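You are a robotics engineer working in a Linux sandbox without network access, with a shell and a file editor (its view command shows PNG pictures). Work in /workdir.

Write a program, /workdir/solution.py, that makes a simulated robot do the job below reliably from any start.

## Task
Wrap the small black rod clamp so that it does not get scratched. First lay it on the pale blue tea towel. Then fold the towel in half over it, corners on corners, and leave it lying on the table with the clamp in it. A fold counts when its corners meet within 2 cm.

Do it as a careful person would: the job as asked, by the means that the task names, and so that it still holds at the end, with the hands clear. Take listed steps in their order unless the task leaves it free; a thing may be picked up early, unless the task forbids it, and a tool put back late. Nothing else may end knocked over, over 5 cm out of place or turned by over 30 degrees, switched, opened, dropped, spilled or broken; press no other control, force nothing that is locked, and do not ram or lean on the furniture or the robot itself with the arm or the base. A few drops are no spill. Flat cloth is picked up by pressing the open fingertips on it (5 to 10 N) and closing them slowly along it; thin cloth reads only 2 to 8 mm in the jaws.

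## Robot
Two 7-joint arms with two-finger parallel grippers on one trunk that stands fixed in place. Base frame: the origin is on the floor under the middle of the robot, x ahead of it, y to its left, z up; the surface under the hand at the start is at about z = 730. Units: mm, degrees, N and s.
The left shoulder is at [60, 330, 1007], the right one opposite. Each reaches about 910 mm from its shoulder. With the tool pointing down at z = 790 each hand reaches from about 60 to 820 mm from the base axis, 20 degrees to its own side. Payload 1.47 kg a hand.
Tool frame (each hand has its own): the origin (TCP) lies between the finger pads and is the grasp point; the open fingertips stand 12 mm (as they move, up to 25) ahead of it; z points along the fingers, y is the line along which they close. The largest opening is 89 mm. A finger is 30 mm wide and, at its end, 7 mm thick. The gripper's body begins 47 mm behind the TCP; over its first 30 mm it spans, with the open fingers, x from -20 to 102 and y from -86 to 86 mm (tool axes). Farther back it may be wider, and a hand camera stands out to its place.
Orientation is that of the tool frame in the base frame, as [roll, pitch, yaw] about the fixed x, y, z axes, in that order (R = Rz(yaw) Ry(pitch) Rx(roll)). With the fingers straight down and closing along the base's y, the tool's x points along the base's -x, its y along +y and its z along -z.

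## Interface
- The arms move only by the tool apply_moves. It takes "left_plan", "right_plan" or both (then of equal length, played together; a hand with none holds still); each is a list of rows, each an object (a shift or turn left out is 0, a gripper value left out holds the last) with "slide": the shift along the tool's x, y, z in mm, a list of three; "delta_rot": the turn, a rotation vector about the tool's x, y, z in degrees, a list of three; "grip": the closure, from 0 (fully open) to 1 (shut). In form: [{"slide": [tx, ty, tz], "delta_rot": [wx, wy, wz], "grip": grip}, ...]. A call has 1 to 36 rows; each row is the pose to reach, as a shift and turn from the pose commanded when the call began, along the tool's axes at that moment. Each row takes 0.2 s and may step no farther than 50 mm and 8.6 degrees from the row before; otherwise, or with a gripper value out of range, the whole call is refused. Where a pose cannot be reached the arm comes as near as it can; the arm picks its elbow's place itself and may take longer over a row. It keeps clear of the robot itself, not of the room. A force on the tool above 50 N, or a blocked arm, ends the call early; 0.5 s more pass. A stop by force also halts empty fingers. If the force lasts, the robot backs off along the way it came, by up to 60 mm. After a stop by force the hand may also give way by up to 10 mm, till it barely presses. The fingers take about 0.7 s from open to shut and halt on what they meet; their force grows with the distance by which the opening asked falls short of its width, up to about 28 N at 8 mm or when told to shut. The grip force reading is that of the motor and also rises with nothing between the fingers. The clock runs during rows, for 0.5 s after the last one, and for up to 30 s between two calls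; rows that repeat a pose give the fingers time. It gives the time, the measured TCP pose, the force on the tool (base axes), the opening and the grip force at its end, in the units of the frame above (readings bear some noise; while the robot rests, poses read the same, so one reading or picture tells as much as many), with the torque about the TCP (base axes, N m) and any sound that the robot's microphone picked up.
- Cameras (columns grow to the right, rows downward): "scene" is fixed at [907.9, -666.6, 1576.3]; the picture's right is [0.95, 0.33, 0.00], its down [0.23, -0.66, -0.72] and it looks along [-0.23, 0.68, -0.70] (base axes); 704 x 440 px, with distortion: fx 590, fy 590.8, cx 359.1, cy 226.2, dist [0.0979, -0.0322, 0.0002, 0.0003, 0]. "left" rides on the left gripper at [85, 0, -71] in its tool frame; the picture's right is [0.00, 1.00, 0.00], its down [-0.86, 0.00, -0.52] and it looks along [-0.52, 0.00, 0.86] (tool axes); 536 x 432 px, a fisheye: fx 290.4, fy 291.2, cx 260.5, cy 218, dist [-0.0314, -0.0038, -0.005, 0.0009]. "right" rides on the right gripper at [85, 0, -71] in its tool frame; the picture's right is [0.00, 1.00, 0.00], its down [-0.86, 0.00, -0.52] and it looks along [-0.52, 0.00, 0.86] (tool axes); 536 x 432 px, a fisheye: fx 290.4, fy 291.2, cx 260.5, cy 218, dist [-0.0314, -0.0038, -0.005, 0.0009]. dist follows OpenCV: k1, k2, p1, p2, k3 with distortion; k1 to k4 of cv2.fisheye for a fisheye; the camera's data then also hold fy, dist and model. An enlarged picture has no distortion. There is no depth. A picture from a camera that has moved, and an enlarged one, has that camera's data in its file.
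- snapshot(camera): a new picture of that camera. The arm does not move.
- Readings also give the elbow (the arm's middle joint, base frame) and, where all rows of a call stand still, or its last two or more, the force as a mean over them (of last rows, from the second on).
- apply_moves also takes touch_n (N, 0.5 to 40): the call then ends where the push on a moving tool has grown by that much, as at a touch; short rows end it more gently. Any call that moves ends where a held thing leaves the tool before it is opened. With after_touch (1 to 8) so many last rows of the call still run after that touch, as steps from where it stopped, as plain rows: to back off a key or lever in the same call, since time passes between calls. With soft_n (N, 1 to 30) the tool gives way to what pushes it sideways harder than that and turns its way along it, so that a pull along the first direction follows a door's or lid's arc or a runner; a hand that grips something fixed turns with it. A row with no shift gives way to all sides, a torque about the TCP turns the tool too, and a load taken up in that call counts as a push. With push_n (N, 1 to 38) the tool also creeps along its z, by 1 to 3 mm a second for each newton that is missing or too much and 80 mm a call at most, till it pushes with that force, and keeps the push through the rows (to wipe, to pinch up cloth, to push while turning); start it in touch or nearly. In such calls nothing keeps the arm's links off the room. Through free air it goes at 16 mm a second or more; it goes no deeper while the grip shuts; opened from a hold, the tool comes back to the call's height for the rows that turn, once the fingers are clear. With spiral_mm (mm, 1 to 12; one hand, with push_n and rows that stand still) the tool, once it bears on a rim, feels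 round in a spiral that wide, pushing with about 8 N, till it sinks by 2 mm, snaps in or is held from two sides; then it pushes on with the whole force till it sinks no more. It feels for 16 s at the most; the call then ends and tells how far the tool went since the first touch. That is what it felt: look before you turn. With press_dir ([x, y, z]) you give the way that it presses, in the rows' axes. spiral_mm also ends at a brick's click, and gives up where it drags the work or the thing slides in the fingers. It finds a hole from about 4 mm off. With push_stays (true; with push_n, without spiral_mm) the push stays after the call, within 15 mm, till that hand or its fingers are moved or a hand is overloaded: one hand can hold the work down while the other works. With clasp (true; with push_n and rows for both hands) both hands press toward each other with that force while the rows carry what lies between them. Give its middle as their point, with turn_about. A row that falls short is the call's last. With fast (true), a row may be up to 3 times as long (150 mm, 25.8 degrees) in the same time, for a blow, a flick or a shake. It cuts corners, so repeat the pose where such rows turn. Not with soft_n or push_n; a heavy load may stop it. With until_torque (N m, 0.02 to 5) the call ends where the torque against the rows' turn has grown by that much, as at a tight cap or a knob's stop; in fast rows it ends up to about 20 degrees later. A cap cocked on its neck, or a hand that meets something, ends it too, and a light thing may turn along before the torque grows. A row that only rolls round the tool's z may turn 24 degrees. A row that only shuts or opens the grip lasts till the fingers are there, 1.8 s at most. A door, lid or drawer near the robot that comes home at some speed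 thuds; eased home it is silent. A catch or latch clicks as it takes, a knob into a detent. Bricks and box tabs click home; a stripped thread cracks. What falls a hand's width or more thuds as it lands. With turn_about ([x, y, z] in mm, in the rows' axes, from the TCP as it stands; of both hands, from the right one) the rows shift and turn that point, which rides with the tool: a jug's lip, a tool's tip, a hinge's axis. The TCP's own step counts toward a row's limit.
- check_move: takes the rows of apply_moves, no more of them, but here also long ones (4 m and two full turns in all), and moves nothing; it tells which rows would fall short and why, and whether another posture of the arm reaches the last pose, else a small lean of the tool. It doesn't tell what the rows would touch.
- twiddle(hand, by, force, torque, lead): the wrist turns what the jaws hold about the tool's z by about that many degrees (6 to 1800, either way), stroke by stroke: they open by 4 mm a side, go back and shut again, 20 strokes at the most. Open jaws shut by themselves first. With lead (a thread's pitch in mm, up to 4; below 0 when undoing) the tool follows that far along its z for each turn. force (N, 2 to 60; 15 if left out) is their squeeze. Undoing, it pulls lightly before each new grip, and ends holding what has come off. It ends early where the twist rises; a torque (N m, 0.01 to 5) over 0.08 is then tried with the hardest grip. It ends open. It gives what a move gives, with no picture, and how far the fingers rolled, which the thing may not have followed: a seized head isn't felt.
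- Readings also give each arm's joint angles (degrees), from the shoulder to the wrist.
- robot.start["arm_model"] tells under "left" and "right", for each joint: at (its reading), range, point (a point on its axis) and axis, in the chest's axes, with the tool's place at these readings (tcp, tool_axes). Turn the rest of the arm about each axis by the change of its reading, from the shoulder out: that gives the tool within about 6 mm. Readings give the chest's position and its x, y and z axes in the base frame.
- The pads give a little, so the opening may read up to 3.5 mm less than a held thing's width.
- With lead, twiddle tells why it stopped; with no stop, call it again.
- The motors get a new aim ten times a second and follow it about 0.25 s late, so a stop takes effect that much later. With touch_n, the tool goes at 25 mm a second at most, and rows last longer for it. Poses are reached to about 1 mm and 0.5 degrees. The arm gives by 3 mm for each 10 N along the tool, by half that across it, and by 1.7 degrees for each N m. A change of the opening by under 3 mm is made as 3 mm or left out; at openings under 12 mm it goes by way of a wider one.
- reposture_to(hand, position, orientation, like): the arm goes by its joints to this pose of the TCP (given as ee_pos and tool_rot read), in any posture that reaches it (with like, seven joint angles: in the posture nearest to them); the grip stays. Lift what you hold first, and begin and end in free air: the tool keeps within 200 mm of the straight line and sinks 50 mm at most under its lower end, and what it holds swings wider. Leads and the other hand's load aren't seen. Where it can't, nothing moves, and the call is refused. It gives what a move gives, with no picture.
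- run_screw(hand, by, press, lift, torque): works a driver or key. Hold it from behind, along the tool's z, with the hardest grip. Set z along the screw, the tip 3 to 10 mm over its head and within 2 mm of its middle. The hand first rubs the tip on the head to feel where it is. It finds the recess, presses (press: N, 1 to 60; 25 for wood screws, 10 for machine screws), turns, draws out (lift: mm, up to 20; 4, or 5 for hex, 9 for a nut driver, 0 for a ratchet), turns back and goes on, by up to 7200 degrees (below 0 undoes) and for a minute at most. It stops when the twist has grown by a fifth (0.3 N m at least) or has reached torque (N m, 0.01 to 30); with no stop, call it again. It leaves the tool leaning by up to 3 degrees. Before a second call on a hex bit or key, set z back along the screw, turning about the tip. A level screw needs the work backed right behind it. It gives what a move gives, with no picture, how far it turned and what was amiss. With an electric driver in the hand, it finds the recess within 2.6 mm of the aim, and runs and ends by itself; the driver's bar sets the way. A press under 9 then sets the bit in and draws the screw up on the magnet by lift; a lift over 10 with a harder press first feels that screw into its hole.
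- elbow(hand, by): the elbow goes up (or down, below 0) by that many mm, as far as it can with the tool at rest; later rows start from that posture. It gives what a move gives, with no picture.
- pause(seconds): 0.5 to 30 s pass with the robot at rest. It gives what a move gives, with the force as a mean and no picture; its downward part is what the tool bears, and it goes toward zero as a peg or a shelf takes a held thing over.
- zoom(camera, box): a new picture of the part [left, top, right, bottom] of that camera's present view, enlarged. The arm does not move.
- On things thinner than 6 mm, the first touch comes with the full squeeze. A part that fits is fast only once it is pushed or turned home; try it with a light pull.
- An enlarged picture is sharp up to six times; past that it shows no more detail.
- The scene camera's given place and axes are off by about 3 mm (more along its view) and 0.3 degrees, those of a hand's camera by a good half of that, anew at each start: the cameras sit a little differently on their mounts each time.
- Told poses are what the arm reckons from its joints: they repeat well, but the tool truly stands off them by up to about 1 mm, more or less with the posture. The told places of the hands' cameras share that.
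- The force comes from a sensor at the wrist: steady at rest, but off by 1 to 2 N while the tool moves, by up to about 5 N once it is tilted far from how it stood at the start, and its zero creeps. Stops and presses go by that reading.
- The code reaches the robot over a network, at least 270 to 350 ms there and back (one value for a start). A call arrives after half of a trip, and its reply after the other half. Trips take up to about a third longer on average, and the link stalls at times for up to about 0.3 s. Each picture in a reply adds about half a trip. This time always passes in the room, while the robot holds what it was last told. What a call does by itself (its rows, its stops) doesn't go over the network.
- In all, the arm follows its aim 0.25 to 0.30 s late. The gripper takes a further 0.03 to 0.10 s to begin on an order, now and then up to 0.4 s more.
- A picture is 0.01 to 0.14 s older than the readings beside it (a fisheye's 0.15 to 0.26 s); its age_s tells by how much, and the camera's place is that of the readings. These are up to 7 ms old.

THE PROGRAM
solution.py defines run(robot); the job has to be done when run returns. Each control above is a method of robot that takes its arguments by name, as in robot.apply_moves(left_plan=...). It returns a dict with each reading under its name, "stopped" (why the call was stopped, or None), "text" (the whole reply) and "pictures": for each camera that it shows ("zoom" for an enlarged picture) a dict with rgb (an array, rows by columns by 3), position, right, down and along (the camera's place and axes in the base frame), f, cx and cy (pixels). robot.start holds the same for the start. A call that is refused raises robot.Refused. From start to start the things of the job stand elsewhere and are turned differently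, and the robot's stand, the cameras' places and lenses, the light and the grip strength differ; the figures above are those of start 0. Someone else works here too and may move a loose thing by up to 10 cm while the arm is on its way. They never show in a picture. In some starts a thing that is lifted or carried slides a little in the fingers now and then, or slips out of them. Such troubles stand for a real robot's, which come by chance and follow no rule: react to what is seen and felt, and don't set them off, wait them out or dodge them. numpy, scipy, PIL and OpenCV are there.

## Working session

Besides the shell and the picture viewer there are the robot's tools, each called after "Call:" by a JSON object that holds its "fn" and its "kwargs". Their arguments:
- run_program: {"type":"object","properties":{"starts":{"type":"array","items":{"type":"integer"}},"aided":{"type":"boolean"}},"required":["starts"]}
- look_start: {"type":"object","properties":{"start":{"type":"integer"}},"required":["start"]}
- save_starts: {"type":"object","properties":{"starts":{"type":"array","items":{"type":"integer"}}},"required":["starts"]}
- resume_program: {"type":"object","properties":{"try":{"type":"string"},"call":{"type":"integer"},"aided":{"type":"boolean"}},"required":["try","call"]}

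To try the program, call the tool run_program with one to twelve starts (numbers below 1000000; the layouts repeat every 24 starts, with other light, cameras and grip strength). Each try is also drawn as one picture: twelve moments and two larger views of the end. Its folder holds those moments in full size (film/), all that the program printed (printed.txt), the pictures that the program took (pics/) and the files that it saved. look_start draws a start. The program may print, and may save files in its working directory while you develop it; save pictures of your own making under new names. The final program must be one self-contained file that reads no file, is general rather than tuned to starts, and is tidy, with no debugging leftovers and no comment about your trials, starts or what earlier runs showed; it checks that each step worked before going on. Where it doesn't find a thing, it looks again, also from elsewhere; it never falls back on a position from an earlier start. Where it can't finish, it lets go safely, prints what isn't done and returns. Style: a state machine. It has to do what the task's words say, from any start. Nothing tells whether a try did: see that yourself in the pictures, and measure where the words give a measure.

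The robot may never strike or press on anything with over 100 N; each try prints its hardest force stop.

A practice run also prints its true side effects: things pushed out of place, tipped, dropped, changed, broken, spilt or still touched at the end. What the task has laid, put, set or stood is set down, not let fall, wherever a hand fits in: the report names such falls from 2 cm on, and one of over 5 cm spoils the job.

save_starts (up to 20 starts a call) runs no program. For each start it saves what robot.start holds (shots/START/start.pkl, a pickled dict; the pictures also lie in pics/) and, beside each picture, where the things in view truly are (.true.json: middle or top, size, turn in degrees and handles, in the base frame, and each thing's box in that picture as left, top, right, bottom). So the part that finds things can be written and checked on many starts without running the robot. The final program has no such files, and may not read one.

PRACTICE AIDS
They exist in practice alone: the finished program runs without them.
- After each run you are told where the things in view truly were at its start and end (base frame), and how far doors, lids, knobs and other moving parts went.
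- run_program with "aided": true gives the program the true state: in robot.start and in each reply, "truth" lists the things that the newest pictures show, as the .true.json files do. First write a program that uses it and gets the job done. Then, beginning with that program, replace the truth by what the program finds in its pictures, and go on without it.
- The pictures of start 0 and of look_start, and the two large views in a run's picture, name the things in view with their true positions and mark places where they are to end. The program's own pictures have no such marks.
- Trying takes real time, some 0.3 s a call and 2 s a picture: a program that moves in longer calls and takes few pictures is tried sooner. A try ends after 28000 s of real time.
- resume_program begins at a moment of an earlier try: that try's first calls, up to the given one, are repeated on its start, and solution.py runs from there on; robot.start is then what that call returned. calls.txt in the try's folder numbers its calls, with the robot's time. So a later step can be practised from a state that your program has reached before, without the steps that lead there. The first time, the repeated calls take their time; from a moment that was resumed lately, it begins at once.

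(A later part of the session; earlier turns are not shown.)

View /workdir/v/a.png

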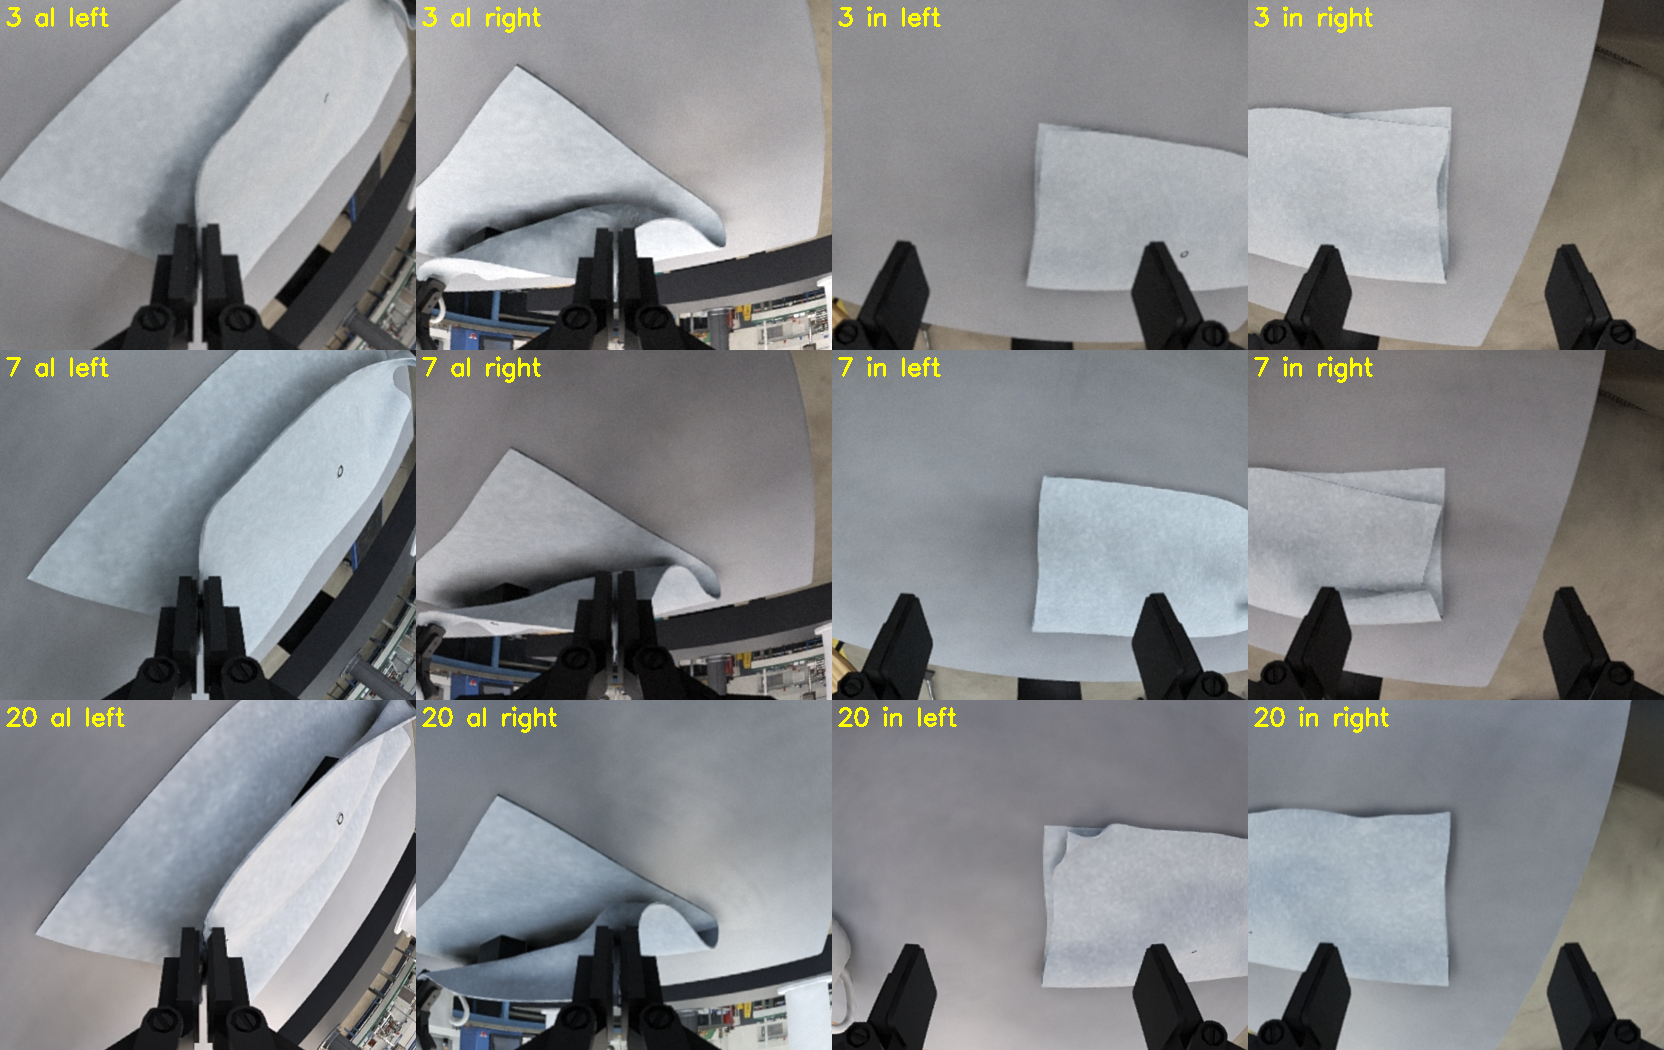

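```bash
cd /workdir/dev; cat s1_head.py s2_see.py
```

```text
"""Wrap the rod clamp in the tea towel.

The left hand lays the clamp on the far half of the towel. Both hands then pinch the near
corners, carry them over the clamp onto the far corners and stroke them flat. All places come
from the two hand cameras. Units are mm, degrees and N, in the base frame.
"""
from collections import Counter, namedtuple
from itertools import islice, product

import cv2
import numpy as np
from scipy import ndimage, optimize, sparse
from scipy.sparse.csgraph import dijkstra
from scipy.spatial.transform import Rotation

LEFT, RIGHT = HANDS = ("left", "right")
SIDE = {LEFT: 1, RIGHT: -1}
UP = np.array([0.0, 0.0, 1.0])

TABLE_Z = 730.0
CLOTH_Z = TABLE_Z + 1
TRAVEL_Z = TABLE_Z + 310                    # fingertips clear of all that stands on the table
CLAMP_SIZE = np.array([50.0, 24.0, 24.0])
FULL_OPENING = 89.0
FINGERTIP = np.array([0.0, 0.0, 24.0])      # ends of the nearly shut fingers, tool frame
MAX_STRETCH = 638.0                         # shoulder to wrist, a little short of a straight arm


# ---------------------------------------------------------------- geometry

def wrap(angle):
    return (angle + 180) % 360 - 180


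def unit(vector):
    return vector / np.linalg.norm(vector)


def heading(angle):
    return np.array([np.cos(np.radians(angle)), np.sin(np.radians(angle)), 0.0])


def angle_of(vector):
    return np.degrees(np.arctan2(vector[1], vector[0]))


def at_height(point, z):
    return np.array([point[0], point[1], z], float)


def flat_distance(a, b):
    return np.hypot(a[0] - b[0], a[1] - b[1])


def tool_rotation(yaw, pitch=0.0, roll=0.0):
    """Fingers down, the camera's side toward `yaw`; `pitch` leans the fingers that way."""
    return Rotation.from_euler("ZYX", [yaw, -pitch, 180 + roll], degrees=True)


def shoulder(hand):
    return np.array([60.0, 330.0 * SIDE[hand], 1007.0])


def home(hand):
    return np.array([400.0, 330.0 * SIDE[hand], TRAVEL_Z + 15])


def near_bearing(hand, point, yaw):
    """The same yaw, within half a turn of the arm's own direction, as the wrist needs it."""
    bearing = angle_of(point - shoulder(hand))
    return bearing + wrap(yaw - bearing)


def stretch(hand, tip, rotation):
    """How far the arm has to reach from its shoulder to its wrist for this fingertip pose."""
    axis = rotation.apply(UP)
    wrist = tip - (247 + FINGERTIP[2]) * axis - shoulder(hand)
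    along = wrist @ axis
    return np.hypot(along, np.linalg.norm(wrist - along * axis) - 76)


def within_reach(hand, tip, angles):
    """This point, drawn in level toward the shoulder as far as the arm needs it."""
    inward = 10 * unit(at_height(shoulder(hand) - tip, 0))
    for _ in range(40):
        if stretch(hand, tip, tool_rotation(*angles)) < MAX_STRETCH:
            break
        tip = tip + inward
    return tip


class Grid:
    """A lattice of points in the xy plane; rows run along x and columns along y."""

    def __init__(self, centre, half, step):
        self.step = step
        self.origin = np.array(centre[:2], float) - half
        self.shape = tuple((2 * np.broadcast_to(half, 2) / step).astype(int) + 1)
        self.xy = self.place(np.stack(np.indices(self.shape), -1))

    def place(self, cell):
        return self.origin + np.asarray(cell) * self.step

    def cell(self, point):
        return (np.asarray(point)[..., :2] - self.origin) / self.step

    def at(self, z):
        return np.dstack([self.xy, np.full(self.shape, z)])

    def read(self, layer, points):
        cells = np.moveaxis(self.cell(points), -1, 0)
        return ndimage.map_coordinates(layer, cells, float, order=1, mode="nearest")

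    def fill(self, points):
        """The mask of the convex hull of these points."""
        hull = cv2.convexHull(np.round(self.cell(points)[:, ::-1]).astype(np.int32))
        return cv2.fillConvexPoly(np.zeros(self.shape, np.uint8), hull, 1) > 0


WORKSPACE = Grid([650, 150], np.array([500, 700]), 2.5)


# ---------------------------------------------------------------- seeing

Clamp = namedtuple("Clamp", "centre yaw score")


def gradient(image, blur):
    smooth = cv2.GaussianBlur(image, (0, 0), blur)
    return cv2.Sobel(smooth, -1, 0, 1) / 8, cv2.Sobel(smooth, -1, 1, 0) / 8


class View:
    """A hand camera's picture, in log brightness, read by points of the base frame."""

    def __init__(self, picture, tcp, rotation, opening):
        self.picture, self.tcp, self.opening = picture, tcp, opening
        self.tool_axes = rotation.as_matrix()
        self.eye = np.array(picture["position"], float)
        self.axes = np.array([picture["right"], picture["down"], picture["along"]], float)
        self.image = np.log(picture["rgb"].astype(np.float32) + 8)
        self.plan, self.seen = self.sample(WORKSPACE.at(CLOTH_Z))
        along_x, along_y = gradient(self.plan, 1.2)
        edges = np.sqrt((along_x ** 2 + along_y ** 2).mean(-1))
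        grain = np.percentile(edges[self.seen], 25) if self.seen.any() else 0.0
        self.edges = edges / max(0.018, 5 * grain)      # above 1 where the plan shows an edge

    def sample(self, points):
        """The colours at a 2-D array of points, and which of those the camera really sees."""
        picture = self.picture
        x, y, z = np.moveaxis((points - self.eye) @ self.axes.T, -1, 0)
        radius = np.hypot(x, y) + 1e-9
        angle = np.arctan2(radius, z)
        scale = angle * np.polyval([*picture["dist"][::-1], 1], angle ** 2) / radius
        column = (x * scale * picture["f"] + picture["cx"]).astype(np.float32)
        row = (y * scale * picture["fy"] + picture["cy"]).astype(np.float32)
        height, width = self.image.shape[:2]
        seen = (angle < 1) & (column > 2) & (column < width - 3) & (row > 2) & (row < height - 3)
        colours = cv2.remap(self.image, column, row, cv2.INTER_LINEAR,
                            borderMode=cv2.BORDER_REPLICATE)
        return colours, seen & ~self.behind_fingers(points)

    def behind_fingers(self, points):
        eye = (self.eye - self.tcp) @ self.tool_axes
        ray = (points - self.eye) @ self.tool_axes
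        pad = self.opening / 2
        hidden = np.zeros(points.shape[:-1], bool)
        for plane in (18, 0, -18):
            share = (plane - eye[0]) / np.minimum(ray[..., 0], -1e-6)
            y, z = np.abs(eye[1] + share * ray[..., 1]), eye[2] + share * ray[..., 2]
            finger = (z < 27) & (y > pad - 4) & (y < pad + 18)
            hidden |= (share < 1) & (finger | ((z < -8) & (y < pad + 52)))
        return hidden

    def grey(self, grid, z=CLOTH_Z):
        colours, seen = self.sample(grid.at(z))
        return colours.mean(-1), seen

    def shadow(self, points):
        """Where the lines of sight through these points meet the table."""
        share = (CLOTH_Z - self.eye[2]) / np.minimum(points[..., 2:] - self.eye[2], -1)
        return self.eye + (points - self.eye) * share


def smooth_patches(views):
    """The large patches without an edge that the views agree on, the largest first."""
    edges = np.ma.masked_array([v.edges for v in views], [~v.seen for v in views])
    labels, _ = ndimage.label(np.ma.median(edges, axis=0).filled(9) < 1)
    areas = np.bincount(labels.ravel())[1:] * WORKSPACE.step ** 2
    return [labels == k + 1 for k in np.argsort(-areas) if areas[k] > 120 ** 2]


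def find_towel(views):
    """The rough corners of the pale, bluish rectangle, counterclockwise; or None."""
    best, best_score = None, 0.0
    for patch in smooth_patches(views):
        patch = ndimage.binary_dilation(ndimage.binary_fill_holes(patch), iterations=2)
        box = cv2.minAreaRect(WORKSPACE.xy[patch].astype(np.float32))
        fullness = patch.sum() * WORKSPACE.step ** 2 / (box[1][0] * box[1][1])
        if fullness < 0.7 or max(box[1]) > 480:
            continue
        depth = ndimage.distance_transform_edt(patch) - ndimage.distance_transform_edt(~patch)
        inner, outer = np.abs(depth - 6) < 3, np.abs(depth + 6) < 3
        steps = [np.median(v.plan[inner & v.seen], 0) - np.median(v.plan[outer & v.seen], 0)
                 for v in views if v.seen[inner | outer].mean() > 0.4]
        if steps:
            red, green, blue = np.median(steps, 0)
            score = fullness * (green + 2 * (blue - red))
            if 0.06 < green < 0.8 and score > best_score:
                best, best_score = cv2.boxPoints(box), score
    if best is None:
        return None
    order = np.argsort([angle_of(corner - best.mean(0)) for corner in best])
    return np.array([at_height(corner, CLOTH_Z) for corner in best[order]])


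def find_corner(views, guess, inward, reach):
    """The cloth's corner within `reach` of `guess`, its diagonal along `inward`; or None."""
    grid = Grid(guess, reach + 40, 1.0)
    slopes, count = np.zeros((2, *grid.shape), np.float32), np.zeros(grid.shape, np.float32)
    for view in views:
        grey, seen = view.grey(grid)
        if seen.any():
            seen &= ~ndimage.binary_dilation(grey < np.median(grey[seen]) - 0.6, iterations=6)
        slopes += np.array(gradient(grey, 1.3)) * seen
        count += seen
    slopes /= np.maximum(count, 1)
    rays = []
    for side in (1, -1):
        answers = []
        for turn in range(-20, 21, 4):
            edge = angle_of(inward) + side * 45 + turn
            rise = np.tensordot(heading(edge - side * 90)[:2], slopes, 1).astype(np.float32)
            ray = np.zeros((73, 73), np.float32)
            np.add.at(ray, tuple(np.round(36 + np.outer(heading(edge)[:2], range(3, 35)))
                                 .astype(int)), 1 / 32)
            answers.append(cv2.filter2D(np.tanh(rise / 0.08), -1, ray))
        rays.append(np.max(answers, 0))
    score = (rays[0] + rays[1]) * (np.linalg.norm(grid.xy - guess[:2], axis=-1) < reach)
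    cell = np.unravel_index(score.argmax(), grid.shape)
    if min(rays[0][cell], rays[1][cell]) < 0.15:
        return None
    return at_height(grid.place(cell), CLOTH_Z)


def clamp_outline(view, centre, yaw):
    """The outline that a clamp at this place would have on the table, as this view sees it."""
    signs = np.array(list(product((-0.5, 0.5), repeat=3)))
    box = Rotation.from_euler("z", yaw, degrees=True).apply(signs * CLAMP_SIZE)
    flat = view.shadow(box + at_height(centre, TABLE_Z + CLAMP_SIZE[2] / 2))[:, :2]
    return flat[cv2.convexHull(flat.astype(np.float32), returnPoints=False).ravel()]


def clamp_contrast(view, grid, grey, pose, gap):
    """How well the clamp's outline at `pose` (x, y, yaw) runs between dark and light."""
    start = clamp_outline(view, pose, pose[2])
    side = np.roll(start, -1, 0) - start
    length = np.linalg.norm(side, axis=1) + 1e-9
    outward = (side[:, ::-1] * [1, -1] / length[:, None])[:, None]
    rim = start[:, None] + side[:, None] * np.linspace(0.1, 0.9, 7)[:, None]
    step = grid.read(grey, rim + gap * outward) - grid.read(grey, rim - gap * outward)
    return np.tanh(step / 0.7).mean(1) @ length / length.sum()


def fit_clamp(view, guess):
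    """The clamp's best pose near `guess` in one view; None if the place is not in full sight."""
    grid = Grid(view.shadow(at_height(guess, TABLE_Z + 12)), 70, 1.0)
    grey, seen = view.grey(grid)
    if not grid.read(seen, [guess])[0]:
        return None

    def polish(pose, gap):
        blurred = cv2.GaussianBlur(grey, (0, 0), gap / 2)
        simplex = pose + np.vstack([np.zeros(3), np.diag([gap, gap, 3 * gap])])
        return optimize.minimize(
            lambda p: -clamp_contrast(view, grid, blurred, p, gap), pose, method="Nelder-Mead",
            options=dict(initial_simplex=simplex, xatol=0.3, fatol=0.003, maxfev=80))

    starts = [np.array([*guess[:2], yaw]) for yaw in range(0, 180, 45)]
    rough = min((polish(start, 4) for start in starts), key=lambda result: result.fun)
    fine = polish(rough.x, 2)
    body = grid.fill(clamp_outline(view, fine.x, fine.x[2]))
    if not body.any() or seen[body].mean() < 0.8:
        return None
    black = np.ptp(np.median(view.sample(grid.at(CLOTH_Z))[0][body], 0)) < 0.45
    return Clamp(at_height(fine.x, TABLE_Z + CLAMP_SIZE[2] / 2), fine.x[2], -fine.fun * black)


def dark_spots(view):
    """The places of spots of about the clamp's size that are much darker than all around."""
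    grey = view.plan.mean(-1)
    ground = cv2.morphologyEx(grey, cv2.MORPH_CLOSE, np.ones((31, 31), np.uint8))
    dark = ndimage.binary_fill_holes((ground - grey > 0.6) & view.seen)
    labels, count = ndimage.label(ndimage.binary_opening(dark, np.ones((7, 7))))
    spots = []
    for k in range(1, count + 1):
        points = WORKSPACE.xy[labels == k]
        if 600 < len(points) * WORKSPACE.step ** 2 < 4500:
            spot = at_height(points.mean(0), CLOTH_Z)
            spots.append(spot + (view.eye - spot) * 12 / (view.eye[2] - CLOTH_Z))
    return spots


def find_clamp(views, table):
    """The black block on the table that fits best, by the views from nearest above; or None."""
    best, tried = None, []
    for spot in (spot for view in views for spot in dark_spots(view)):
        if not WORKSPACE.read(table, [spot])[0] or any(flat_distance(spot, t) < 15 for t in tried):
            continue
        tried.append(spot)
        nearest = sorted(views, key=lambda view: flat_distance(view.eye, spot))
        fits = list(islice(filter(None, (fit_clamp(view, spot) for view in nearest)), 3))
        if fits:
            top = max(fits, key=lambda fit: fit.score)
            score = np.median([f.score * (flat_distance(f.centre, top.centre) < 15) for f in fits])
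            if score > (best.score if best else 0.5):
                best = top._replace(score=score)
    return best


def find_table(views):
    """How far each place lies inside the table's edge (0 off the table, with some to spare)."""
    top = WORKSPACE.fill(WORKSPACE.xy[smooth_patches(views)[0]])
    return ndimage.distance_transform_edt(ndimage.binary_dilation(top, iterations=6), WORKSPACE.step)


class Obstacles:
    """The room over the table through which no view saw bare table or cloth."""

    STEP = 10.0
    HEIGHTS = np.arange(TABLE_Z + 10, TABLE_Z + 300, STEP)

    def __init__(self, views, table, clamp):
        self.grid = Grid(WORKSPACE.xy.mean((0, 1)), np.array([490, 690]), self.STEP)
        voxels = np.stack([self.grid.at(z) for z in self.HEIGHTS], 2)
        free, seen = np.zeros((2, *voxels.shape[:3]), bool)
        for view in views:
            spots = view.shadow(voxels)
            visible = WORKSPACE.read(view.seen, spots) > 0.5
            visible &= voxels[..., 2] < view.eye[2] - 60
            free |= visible & (WORKSPACE.read(self.bare_ground(view, clamp), spots) > 0.5)
            seen |= visible
        self.inland = WORKSPACE.read(table, self.grid.xy)
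        feet = (self.inland > 35) & (seen & ~free)[..., :4].all(-1)
        feet = ndimage.binary_opening(feet, np.ones((3, 3)))
        solid = ~free & (ndimage.distance_transform_edt(~feet) * self.STEP < 45)[..., None]
        solid &= np.minimum.accumulate(ndimage.binary_dilation(solid, np.ones((5, 5, 1))), 2)
        self.room = np.full(solid.shape, 1000.0)
        if solid.any():
            self.room = (ndimage.distance_transform_edt(~solid) - 0.5) * self.STEP

    @staticmethod
    def bare_ground(view, clamp):
        bare = np.zeros(WORKSPACE.shape, bool)
        for patch in smooth_patches([view]):
            if np.ptp(np.median(view.plan[patch], 0)) < 0.45:
                bare |= patch
        outline = WORKSPACE.fill(clamp_outline(view, clamp.centre, clamp.yaw))
        bare |= ndimage.binary_dilation(outline, iterations=5)
        return ndimage.binary_closing(bare, iterations=4)

    def gap(self, points):
        """The distance from each point to the nearest obstacle."""
        level = (points[..., 2] - self.HEIGHTS[0]) / self.STEP
        cells = [*np.moveaxis(self.grid.cell(points), -1, 0), level]
        return ndimage.map_coordinates(self.room, cells, order=1, mode="nearest")

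    def hand_gap(self, tips, rotations, opening):
        """The least clearance of a hand, taken as a set of balls, over a series of poses."""
        pad = opening / 2
        balls = np.array([[0, 0, 12, 26], [92, 0, -78, 20], [55, 0, -100, 14], [-52, 0, -130, 28],
                          [0, 0, -120, 45], [0, 0, -175, 52], [0, 0, -240, 70]]
                         + [[0, side * y, z, radius] for side in (1, -1) for y, z, radius in
                            ((pad + 2, 8, 17), (pad + 10, -25, 19), (pad + 24, -58, 19),
                             (32, -72, 28))])
        centres = np.array([tip + rotation.apply(balls[:, :3] - FINGERTIP)
                            for tip, rotation in zip(tips, rotations)])
        return (self.gap(centres) - balls[:, 3]).min()

    def route(self, start, goal):
        """A level way for the fingertips that keeps off obstacles and the table's edge."""
        room = np.minimum(self.gap(self.grid.at(start[2])), self.inland + 20)
        costs = (1 + 40 * np.clip(1 - room / 100, 0, 1) ** 4).ravel()
        index = np.arange(costs.size).reshape(self.grid.shape)
        first = np.tile(index[1:-1, 1:-1].ravel(), 4)
        moves = np.repeat([[1, 0], [0, 1], [1, 1], [1, -1]], len(first) // 4, axis=0)
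        second = first + moves @ [self.grid.shape[1], 1]
        weights = np.linalg.norm(moves, axis=1) * (costs[first] + costs[second])
        graph = sparse.csr_matrix((weights, (first, second)), (costs.size, costs.size))
        node, end = (index[tuple(np.round(self.grid.cell(p)).astype(int))] for p in (start, goal))
        _, toward_end = dijkstra(graph, False, end, return_predecessors=True)
        way = [start]
        while toward_end[node] >= 0:
            node = toward_end[node]
            way.append(at_height(self.grid.xy.reshape(-1, 2)[node], start[2]))
        way = np.array(way + [at_height(goal, start[2])])
        way[1:-1] = ndimage.uniform_filter1d(way, 5, axis=0, mode="nearest")[1:-1]
        return way
```

```bash
cd /workdir/dev; cat s3_move.py s4_job.py
```

```text
# ---------------------------------------------------------------- moving

class Blocked(Exception):
    """A move ended before its goal."""


class Hands:
    """Both arms. Poses are those of the fingertips, with angles as in tool_rotation."""

    def __init__(self, robot):
        self.robot, self.reading = robot, robot.start
        self.camera_error = {hand: np.zeros(3) for hand in HANDS}       # tool frame

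    def rotation(self, hand):
        return Rotation.from_euler("xyz", self.reading[hand + "_tool_rot"], degrees=True)

    def tcp(self, hand):
        return np.array(self.reading[hand + "_ee_pos"], float)

    def tip(self, hand):
        return self.tcp(hand) + self.rotation(hand).apply(FINGERTIP)

    def angles(self, hand):
        yaw, pitch, roll = self.rotation(hand).as_euler("ZYX", degrees=True)
        return np.array([near_bearing(hand, self.tip(hand), yaw), -pitch, wrap(roll - 180)])

    def opening(self, hand):
        return self.reading[hand + "_grip_width"]

    def look(self, hand):
        picture = dict(self.robot.snapshot(camera=hand)["pictures"][hand])
        picture["position"] = picture["position"] - self.rotation(hand).apply(self.camera_error[hand])
        return View(picture, self.tcp(hand), self.rotation(hand), self.opening(hand))

    def row(self, hand, tip, rotation, opening):
        to_tool = self.rotation(hand).inv()
        row = {"slide": to_tool.apply(tip - rotation.apply(FINGERTIP) - self.tcp(hand)).tolist(),
               "delta_rot": (to_tool * rotation).as_rotvec(degrees=True).tolist()}
        if opening is not None:
            row["grip"] = float(np.clip(1 - opening / FULL_OPENING, 0, 1))
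        return row

    def play(self, ways, **options):
        """Run each hand through its (tip, rotation, opening) rows; True if a touch ended it."""
        for first in range(0, len(next(iter(ways.values()))), 36):
            plans = {hand + "_plan": [self.row(hand, *pose) for pose in way[first:first + 36]]
                     for hand, way in ways.items()}
            self.reading = self.robot.apply_moves(**plans, **options)
            if self.reading["stopped"]:
                if "touch_n" in options:
                    return True
                raise Blocked(self.reading["stopped"])
        if not options and any(np.linalg.norm(self.tip(h) - ways[h][-1][0]) > 15 for h in ways):
            raise Blocked("a pose was out of reach")
        return False

    def move(self, goals, step=40.0, opening=None, arc=0.0, turn_share=1.0, **options):
        """Take hands to their (tip, angles), straight or in an arc, turning in the first share."""
        starts, changes, count = {}, {}, 1
        for hand, (tip, (yaw, pitch, roll)) in goals.items():
            starts[hand] = np.r_[self.tip(hand), self.angles(hand)]
            changes[hand] = np.r_[tip, near_bearing(hand, tip, yaw), pitch, roll] - starts[hand]
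            count = max(count, np.linalg.norm(changes[hand][:3]) / step,
                        np.linalg.norm(changes[hand][3:]) / turn_share / 6.5)
        shares = np.linspace(0, 1, int(np.ceil(count)) + 1)[1:]
        ways = {hand: [(start[:3] + changes[hand][:3] * s + UP * arc * np.sin(np.pi * s),
                        tool_rotation(*start[3:] + changes[hand][3:] * min(1, s / turn_share)),
                        opening) for s in shares] for hand, start in starts.items()}
        return self.play(ways, **options)

    def shift(self, shifts, **options):
        return self.move({hand: (self.tip(hand) + shift, self.angles(hand))
                          for hand, shift in shifts.items()}, **options)

    def raise_to(self, z, hands=HANDS, **options):
        goals = {}
        for hand in hands:
            tip, angles = self.tip(hand), self.angles(hand)
            goals[hand] = (within_reach(hand, at_height(tip, max(z, tip[2])), angles), angles)
        self.move(goals, **options)

    def grip(self, openings):
        self.play({hand: [(self.tip(hand), self.rotation(hand), opening)]
                   for hand, opening in openings.items()})

    def press(self, hand, force, steps, **options):
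        """Push down with `force` through (shift, opening) steps."""
        tip, rotation = self.tip(hand), self.rotation(hand)
        self.play({hand: [(tip + shift, rotation, opening) for shift, opening in steps]},
                  push_n=force, press_dir=rotation.inv().apply(-UP).tolist(), **options)

    def reposture(self):
        """Bring both arms home by their joints, where the wrists can turn both ways."""
        for hand in HANDS:
            self.reading = self.robot.reposture_to(
                hand=hand, position=(home(hand) + FINGERTIP).tolist(), orientation=[180, 0, 0],
                like=[-40, 10, 45, 125, -10, 70, 0])

    def go_home(self):
        self.raise_to(TRAVEL_Z)
        self.move({hand: (home(hand), (0, 0, 0)) for hand in HANDS}, opening=FULL_OPENING)
        self.reposture()


# ---------------------------------------------------------------- the job

Grasp = namedtuple("Grasp", "hand tip angles width way yaws")

# Survey poses (x, y, pitch): from far apart, so that the views also tell how high things are.
SURVEY = [{LEFT: (440, 600, 28), RIGHT: (480, -400, 28)}, {LEFT: (610, 560, 10)},
          {LEFT: (650, 330, 20), RIGHT: (560, -260, 20)}, {LEFT: (600, 80, 10)},
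          {LEFT: (450, 100, 28)}, {LEFT: (490, 350, 30)}]

CLAMP_PAST_FOLD = 60.0      # the clamp's place, from the towel's middle toward its far edge
CARRY_CLEARANCE = 34.0      # under the carried clamp

# The left jaws close along the diagonal and turn the corner up. The right jaws lean, close
# across the diagonal and bow the corner.
PINCH_FORCE = 7.0
PINCH_OPENING = {LEFT: 40.0, RIGHT: 32.0}
PINCH_INSET = {LEFT: 27.0, RIGHT: 30.0}     # the jaws' middle, from the corner along the diagonal
# Tool angles (yaw from the folding direction, pitch, roll) at each stage of the fold.
PINCH_ANGLES = {LEFT: (-135, 0, 0), RIGHT: (45, 40, 0)}
HOLD_ANGLES = {LEFT: (-113, 0, 0), RIGHT: (23, 0, 0)}
RELEASE_ANGLES = {LEFT: (-45, 0, -35), RIGHT: (-45, -32, 0)}
SMOOTH_ANGLES = {LEFT: (-45, 0, 0), RIGHT: (-45, 0, 0)}
HOLD_HEIGHT = 45.0
TAKE_UP = {LEFT: 6.0, RIGHT: 26.0}          # how far pinching and lifting draw the far corners in
# At release the fingertips stand (short of the far edge, above the cloth), further apart than
# they pinched by the spread, and left of the towel's middle by the offset.
RELEASE_PLACE = {LEFT: (28.0, 10.0), RIGHT: (41.0, 14.0)}
RELEASE_SPREAD, RELEASE_OFFSET = 13.0, -9.0
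EDGE_TENSION = 3.0


class Towel:
    """The towel's corners, named as the robot faces it, and its own directions."""

    def __init__(self, corners):
        """`corners` run counterclockwise."""
        first = np.argmax((corners + np.roll(corners, -1, 0))[:, 0])
        far_right, far_left, near_left, near_right = np.roll(corners, -first, 0)
        self.far = {LEFT: far_left, RIGHT: far_right}
        self.near = {LEFT: near_left, RIGHT: near_right}
        self.centre = corners.mean(0)
        self.ahead = unit(far_left + far_right - near_left - near_right)
        self.left = np.cross(UP, self.ahead)
        self.length = (far_left + far_right - near_left - near_right) @ self.ahead / 2
        self.width = (far_left + near_left - far_right - near_right) @ self.left / 2

    def angles(self, relative):
        return np.add(relative, [angle_of(self.ahead), 0, 0])

    def inward(self, hand):
        """From this side's near corner toward the middle."""
        return unit(self.ahead - SIDE[hand] * self.left)

    def outward(self, hand):
        """From the middle toward this side's far corner."""
        return unit(self.ahead + SIDE[hand] * self.left)

    def clamp_place(self):
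        return self.centre + CLAMP_PAST_FOLD * self.ahead

    def bears(self, clamp):
        """Whether the clamp lies where the fold will cover it well."""
        offset = clamp.centre - self.clamp_place()
        return abs(offset @ self.ahead) < 18 and abs(offset @ self.left) < 40


def measure_towel(views):
    rough = find_towel(views)
    if rough is None:
        return None
    corners = [find_corner(views, corner, rough.mean(0) - corner, 35) for corner in rough]
    return None if any(corner is None for corner in corners) else Towel(np.array(corners))


class Job:
    """The state machine: each state is a method that returns the name of the next one."""

    TRIES = 12      # visits to one state before the job is given up

    def __init__(self, robot):
        self.hands, self.refused = Hands(robot), robot.Refused
        self.views, self.table, self.obstacles = [], None, None
        self.towel, self.clamp, self.grasp = None, None, None
        self.far_corners, self.laid_corners, self.span = {}, {}, 0.0
        self.visits = Counter()
        self.undone = "the clamp is not on the towel and the towel is not folded"

    def work(self):
        state = "survey"
        while state not in ("done", "give_up"):
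            self.visits[state] += 1
            try:
                state = getattr(self, state)() if self.visits[state] <= self.TRIES else "give_up"
            except (Blocked, self.refused) as trouble:
                print(f"{state}: {trouble}")
                state = "let_go"
        self.let_go()
        print("The clamp is wrapped." if state == "done" else f"Not done: {self.undone}.")

    def let_go(self):
        """Set down what the hands hold, open them and lift them clear."""
        hands = self.hands
        try:
            for hand in HANDS:
                gripping = hands.reading[hand + "_gripper_force"] > 5 and hands.opening(hand) > 15
                if gripping:
                    hands.shift({hand: UP * (TABLE_Z - hands.tip(hand)[2])}, step=5, touch_n=4)
                hands.grip({hand: min(FULL_OPENING, hands.opening(hand) + 25)})
            hands.raise_to(TABLE_Z + 150, step=20)
        except (Blocked, self.refused) as trouble:
            print(f"let_go: {trouble}")
        return "survey"

    # ------------------------------------------------------------ the clamp

    def survey(self):
        """Look the table over for the towel, the clamp and whatever stands in the way."""
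        hands = self.hands
        hands.raise_to(TRAVEL_Z, opening=FULL_OPENING)
        hands.reposture()
        self.views = [hands.look(hand) for hand in HANDS]
        aside = (self.visits["survey"] - 1) * heading(137 * self.visits["survey"])
        aside = 40 * aside / max(1, np.linalg.norm(aside))      # new viewpoints on a second look
        for poses in SURVEY:
            hands.move({hand: (at_height((x, y), TRAVEL_Z + 10) + aside, (0, pitch, 0))
                        for hand, (x, y, pitch) in poses.items()})
            self.views += [hands.look(hand) for hand in poses]
        hands.go_home()
        self.towel = measure_towel(self.views)
        if self.towel is None:
            print("survey: no flat towel in sight")
            return "survey"
        self.table = find_table(self.views)
        self.clamp = find_clamp(self.views, self.table)
        if self.clamp is None:
            print("survey: no clamp in sight")
            return "survey"
        self.obstacles = Obstacles(self.views, self.table, self.clamp)
        return "check_clamp" if self.towel.bears(self.clamp) else "reach"

    def plan_grasp(self):
        """The hand and its pose that take the clamp to the towel with the most room."""
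        clamp, best, best_cost = self.clamp, None, np.inf
        level = self.obstacles.route(at_height(clamp.centre, CLOTH_Z + 5 + CARRY_CLEARANCE),
                                     self.towel.clamp_place())
        turned = np.clip(np.linspace(-0.7, 1, len(level)), 0, 1)
        for hand, turn, pitch, flip in product(HANDS, (0, 90, 180, 270), range(-30, 31, 10), (0, 180)):
            width = CLAMP_SIZE[0] if turn % 180 else CLAMP_SIZE[1]
            way = level + UP * 15 * abs(np.sin(np.radians(pitch)))
            tip = way[0] - UP * CARRY_CLEARANCE
            first = near_bearing(hand, tip, clamp.yaw + turn)
            last = near_bearing(hand, way[-1], angle_of(self.towel.left) + turn + flip)
            yaws = first + (last - first) * turned
            twist = max(abs(yaws[k] - angle_of(way[k] - shoulder(hand))) for k in (0, -1))
            column = [tip + UP * z for z in (0, 25, 60, 120)]
            tips = column + list(way[::3]) + [way[-1] + UP * 40]
            rotations = [tool_rotation(yaw, pitch) for yaw in [first] * 4 + [*yaws[::3], last]]
            if twist > 150 or max(map(stretch, [hand] * len(tips), tips, rotations)) > MAX_STRETCH:
                continue
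            gap = min(self.obstacles.hand_gap(column, rotations, width + 28),
                      self.obstacles.hand_gap(tips, rotations, width))
            cost = (3 * max(0, 15 - gap) + 0.5 * abs(pitch) + 0.6 * width + 0.05 * abs(last - first)
                    + 0.1 * twist + 0.05 * flat_distance(tip, shoulder(hand)))
            if cost < best_cost:
                best, best_cost = Grasp(hand, tip, (first, pitch, 0), width, way, yaws), cost
        return best

    def reach(self):
        """Bring a hand over the clamp, and look whether it still lies there."""
        hands, before = self.hands, self.grasp
        self.grasp = grasp = self.plan_grasp()
        if grasp is None:
            self.undone = "the clamp is out of reach, and the towel is not folded"
            return "survey"
        hand, other = grasp.hand, HANDS[grasp.hand == LEFT]
        over = grasp.tip + UP * 120
        close_by = before and before.hand == hand and flat_distance(hands.tip(hand), over) < 150
        if close_by and hands.tip(hand)[2] < TRAVEL_Z:
            hands.raise_to(over[2], [hand])
        else:
            hands.raise_to(TRAVEL_Z)
            high = within_reach(hand, at_height(over, TRAVEL_Z), grasp.angles)
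            hands.move({hand: (high, grasp.angles), other: (home(other), (0, 0, 0))})
        hands.move({hand: (over, grasp.angles)}, opening=grasp.width + 28)
        for height in (40, 0):
            planned, self.clamp = self.clamp, find_clamp([hands.look(hand)], self.table)
            if self.clamp is None:
                return "look_for_clamp"
            turn = wrap(2 * (self.clamp.yaw - planned.yaw)) / 2
            if flat_distance(self.clamp.centre, planned.centre) > 12 or abs(turn) > 15:
                return "reach"
            grasp = grasp._replace(tip=at_height(self.clamp.centre, grasp.tip[2]),
                                   angles=np.add(grasp.angles, [turn, 0, 0]))
            if height:
                hands.move({hand: (grasp.tip + UP * height, grasp.angles)}, step=20)
        self.grasp = grasp
        return "pick_up"

    def look_for_clamp(self):
        """Look again from higher up, after the clamp has moved or slipped."""
        hands, hand = self.hands, self.grasp.hand
        hands.raise_to(TABLE_Z + 120, [hand], step=20)
        for height in (120, 220):
            hands.raise_to(TABLE_Z + height, [hand], opening=FULL_OPENING)
            self.clamp = find_clamp([hands.look(hand)], self.table)
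            if self.clamp is not None:
                return "reach"
        return "survey"

    def pick_up(self):
        hands, grasp, hand = self.hands, self.grasp, self.grasp.hand
        if hands.move({hand: (grasp.tip, grasp.angles)}, step=5, touch_n=6):
            print("pick_up: the fingers met something on the way down")
            return "look_for_clamp"
        hands.grip({hand: 0})
        if abs(hands.opening(hand) - grasp.width) > 5:
            print("pick_up: the jaws do not hold the clamp squarely")
            hands.grip({hand: min(FULL_OPENING, hands.opening(hand) + 28)})
            return "look_for_clamp"
        return "lay_down"

    def lay_down(self):
        """Carry the clamp low over the table and set it on the towel."""
        hands, grasp, hand = self.hands, self.grasp, self.grasp.hand
        pitch = grasp.angles[1]
        try:
            hands.shift({hand: UP * CARRY_CLEARANCE}, step=9)
            poses = np.vstack([np.r_[hands.tip(hand), hands.angles(hand)[0]],
                               np.c_[grasp.way, grasp.yaws][1:]])
            steps = np.diff(poses, axis=0)
            effort = np.maximum(np.linalg.norm(steps[:, :3], axis=1) / 20, np.abs(steps[:, 3]) / 7)
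            progress = np.r_[0, np.cumsum(effort + 1e-6)]
            marks = np.linspace(0, progress[-1], int(progress[-1]) + 2)[1:]
            rows = np.transpose([np.interp(marks, progress, column) for column in poses.T])
            hands.play({hand: [(row[:3], tool_rotation(row[3], pitch), None) for row in rows]})
        except Blocked:
            if hands.opening(hand) > grasp.width - 5 and "left the tool" not in str(hands.reading["stopped"]):
                raise
            print("lay_down: the clamp slipped out")
            return "look_for_clamp"
        hands.shift({hand: -UP * (CARRY_CLEARANCE + 4)}, step=4, touch_n=4)
        if "left the tool" in str(hands.reading["stopped"]):
            print("lay_down: the clamp slipped out")
            return "look_for_clamp"
        hands.grip({hand: grasp.width + 18})
        hands.shift({hand: UP * 40}, step=15)
        return "check_clamp"

    def view_towel(self, centre, height=250):
        """Pictures of the towel from both hands, left and right of it."""
        hands, views = self.hands, []
        for ahead, pitch in ((-110, 15), (-20, 25)):
            hands.move({hand: (at_height(centre + [ahead, 130 * SIDE[hand], 0], TABLE_Z + height),
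                               (0, pitch, 0)) for hand in HANDS}, opening=FULL_OPENING)
            views += [hands.look(hand) for hand in HANDS]
        return views

    def check_clamp(self):
        """See that the towel lies open with the clamp on its far half."""
        self.hands.go_home()
        views = self.view_towel(self.towel.centre)
        towel, self.clamp = measure_towel(views), find_clamp(views, self.table)
        if towel is None or self.clamp is None:
            return "survey"
        self.towel, self.views = towel, views
        if not towel.bears(self.clamp):
            print("check_clamp: the clamp is not in its place")
            return "reach"
        self.undone = "the towel is not folded over the clamp"
        return "aim"

    # ------------------------------------------------------------ the towel

    def aim(self):
        """Measure the near corners closely, from opposite sides, which cancels camera errors."""
        hands, towel = self.hands, self.towel
        found = {hand: [] for hand in HANDS}
        for turn in (180, 0):
            hands.move({hand: (towel.near[hand] + UP * 100,
                               towel.angles((PINCH_ANGLES[hand][0] + turn, 0, 0))) for hand in HANDS})
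            for hand in HANDS:
                corner = find_corner([hands.look(hand)], towel.near[hand], towel.inward(hand), 20)
                if corner is None:
                    print("aim: a corner is not where it was")
                    return "check_clamp"
                found[hand].append(corner)
        for hand, (behind, ahead) in found.items():
            hands.camera_error[hand] += hands.rotation(hand).inv().apply(ahead - behind) / 2
            towel.near[hand] = (ahead + behind) / 2
        return "pinch"

    def pinch(self):
        """Press the open fingertips on both near corners and close them along the cloth."""
        hands, towel = self.hands, self.towel
        hands.grip(PINCH_OPENING)
        for height in (70, 5):
            goals = {}
            for hand in HANDS:
                lean = np.sin(np.radians(PINCH_ANGLES[hand][1]))
                tip = towel.near[hand] + towel.inward(hand) * PINCH_INSET[hand]
                goals[hand] = (tip + UP * (height + 15 * lean), towel.angles(PINCH_ANGLES[hand]))
            hands.move(goals, step=25)
        rest = [(0, None)] * 8
        hands.press(RIGHT, PINCH_FORCE, rest, push_stays=True)
        hands.press(LEFT, PINCH_FORCE, rest)
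        shares = [*np.linspace(0, 1, 13)[1:], 1, 1]
        for hand in HANDS:
            follow = towel.inward(hand) * PINCH_OPENING[hand] / 2 * (hand == LEFT)
            hands.press(hand, PINCH_FORCE,
                        [(follow * s, PINCH_OPENING[hand] * (1 - s)) for s in shares])
        hands.shift({hand: UP * 15 - 2 * SIDE[hand] * towel.left for hand in HANDS}, step=5)
        if not self.holds_cloth():
            print("pinch: a corner is not in the jaws")
            return "let_go"
        return "fold"

    def holds_cloth(self):
        return all(0.5 < self.hands.opening(hand) < 10 for hand in HANDS)

    def release_poses(self, shift=0):
        """Where the hands hold the top corners when these lie on the far corners."""
        far = self.far_corners
        across = unit(far[LEFT] - far[RIGHT])
        ahead, middle = np.cross(across, UP), (far[LEFT] + far[RIGHT]) / 2
        poses = {}
        for hand in HANDS:
            short, height = RELEASE_PLACE[hand]
            sideways = SIDE[hand] * (self.span + RELEASE_SPREAD) / 2 + RELEASE_OFFSET
            poses[hand] = (middle + sideways * across - short * ahead + height * UP + shift,
                           self.towel.angles(RELEASE_ANGLES[hand]))
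        return poses

    def fold(self):
        """Draw the towel within reach, and carry the near corners over to the far ones."""
        hands, towel = self.hands, self.towel
        self.span = (hands.tip(LEFT) - hands.tip(RIGHT)) @ towel.left
        hands.move({hand: (at_height(hands.tip(hand), CLOTH_Z + HOLD_HEIGHT),
                           towel.angles(HOLD_ANGLES[hand])) for hand in HANDS}, step=4)
        for drag in range(40, 300, 5):
            self.far_corners = {hand: towel.far[hand] - towel.ahead * (drag + TAKE_UP[hand]) - 7 * towel.left
                                for hand in HANDS}
            if all(stretch(hand, tip + towel.outward(hand) * 45, tool_rotation(*angles)) < MAX_STRETCH
                   for hand, (tip, angles) in self.release_poses(UP * 15).items()):
                break
        hands.shift({hand: -towel.ahead * drag for hand in HANDS}, step=12)
        hands.move(self.release_poses(UP * 18 - towel.ahead * 30), step=10, arc=38, turn_share=0.75)
        return "align"

    def align(self):
        """Look where the far corners have come to lie, and bring the held ones onto them."""
        hands, towel = self.hands, self.towel
        for hand in HANDS:
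            corner = find_corner([hands.look(hand)], self.far_corners[hand], -towel.outward(hand), 25)
            if corner is not None:
                self.far_corners[hand] = corner
        hands.move(self.release_poses(), step=8)
        hands.shift({hand: 5 * SIDE[hand] * towel.left for hand in HANDS}, step=0.3, touch_n=EDGE_TENSION)
        return "release"

    def release(self):
        hands, towel = self.hands, self.towel
        self.laid_corners = {LEFT: at_height(hands.tip(LEFT) + 38.5 * towel.outward(LEFT), CLOTH_Z),
                             RIGHT: self.far_corners[RIGHT]}
        tips = {hand: hands.tip(hand) for hand in HANDS}
        backward = hands.rotation(LEFT).apply([0, 1, 0])
        hands.play({hand: [(tips[hand] + backward * opening / 2 * (hand == LEFT),
                            hands.rotation(hand), opening) for opening in (12, 18, 24)]
                    for hand in HANDS})
        hands.shift({hand: towel.outward(hand) * 40 + UP * 15 for hand in HANDS}, step=6)
        hands.move({hand: (hands.tip(hand) + UP * 45, towel.angles(SMOOTH_ANGLES[hand]))
                    for hand in HANDS}, step=15)
        return "smooth"

    def smooth(self):
        """Stroke both corners outward, and work the pinch's crease out of the left one."""
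        hands, towel = self.hands, self.towel
        opening, inset = 36, {LEFT: 29, RIGHT: 15}
        hands.grip({LEFT: opening, RIGHT: 0})
        for back, height, step in ((60, 60, 40), (60, 14, 25), (16, 13, 6), (0, 3, 4)):
            hands.move({hand: (corner - towel.outward(hand) * (back + inset[hand]) + UP * height,
                               towel.angles(SMOOTH_ANGLES[hand]))
                        for hand, corner in self.laid_corners.items()}, step=step)
        hands.press(LEFT, 5, [(0, None)] * 5)
        hands.press(LEFT, 5, [(-towel.outward(LEFT) * closed / 2, opening - closed)
                              for closed in np.linspace(3.5, 17, 5)])
        hands.shift({hand: UP * 60 for hand in HANDS}, step=10)
        return "inspect"

    def inspect(self):
        hands, towel = self.hands, self.towel
        hands.move({hand: (corner + UP * 90 - towel.ahead * 30, towel.angles((0, 0, 0)))
                    for hand, corner in self.laid_corners.items()}, opening=FULL_OPENING)
        close = [hands.look(hand) for hand in HANDS]
        views = self.view_towel(np.mean(list(self.laid_corners.values()), 0) - towel.ahead * 40, 200)
        return "done"


def run(robot):
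    Job(robot).work()
```

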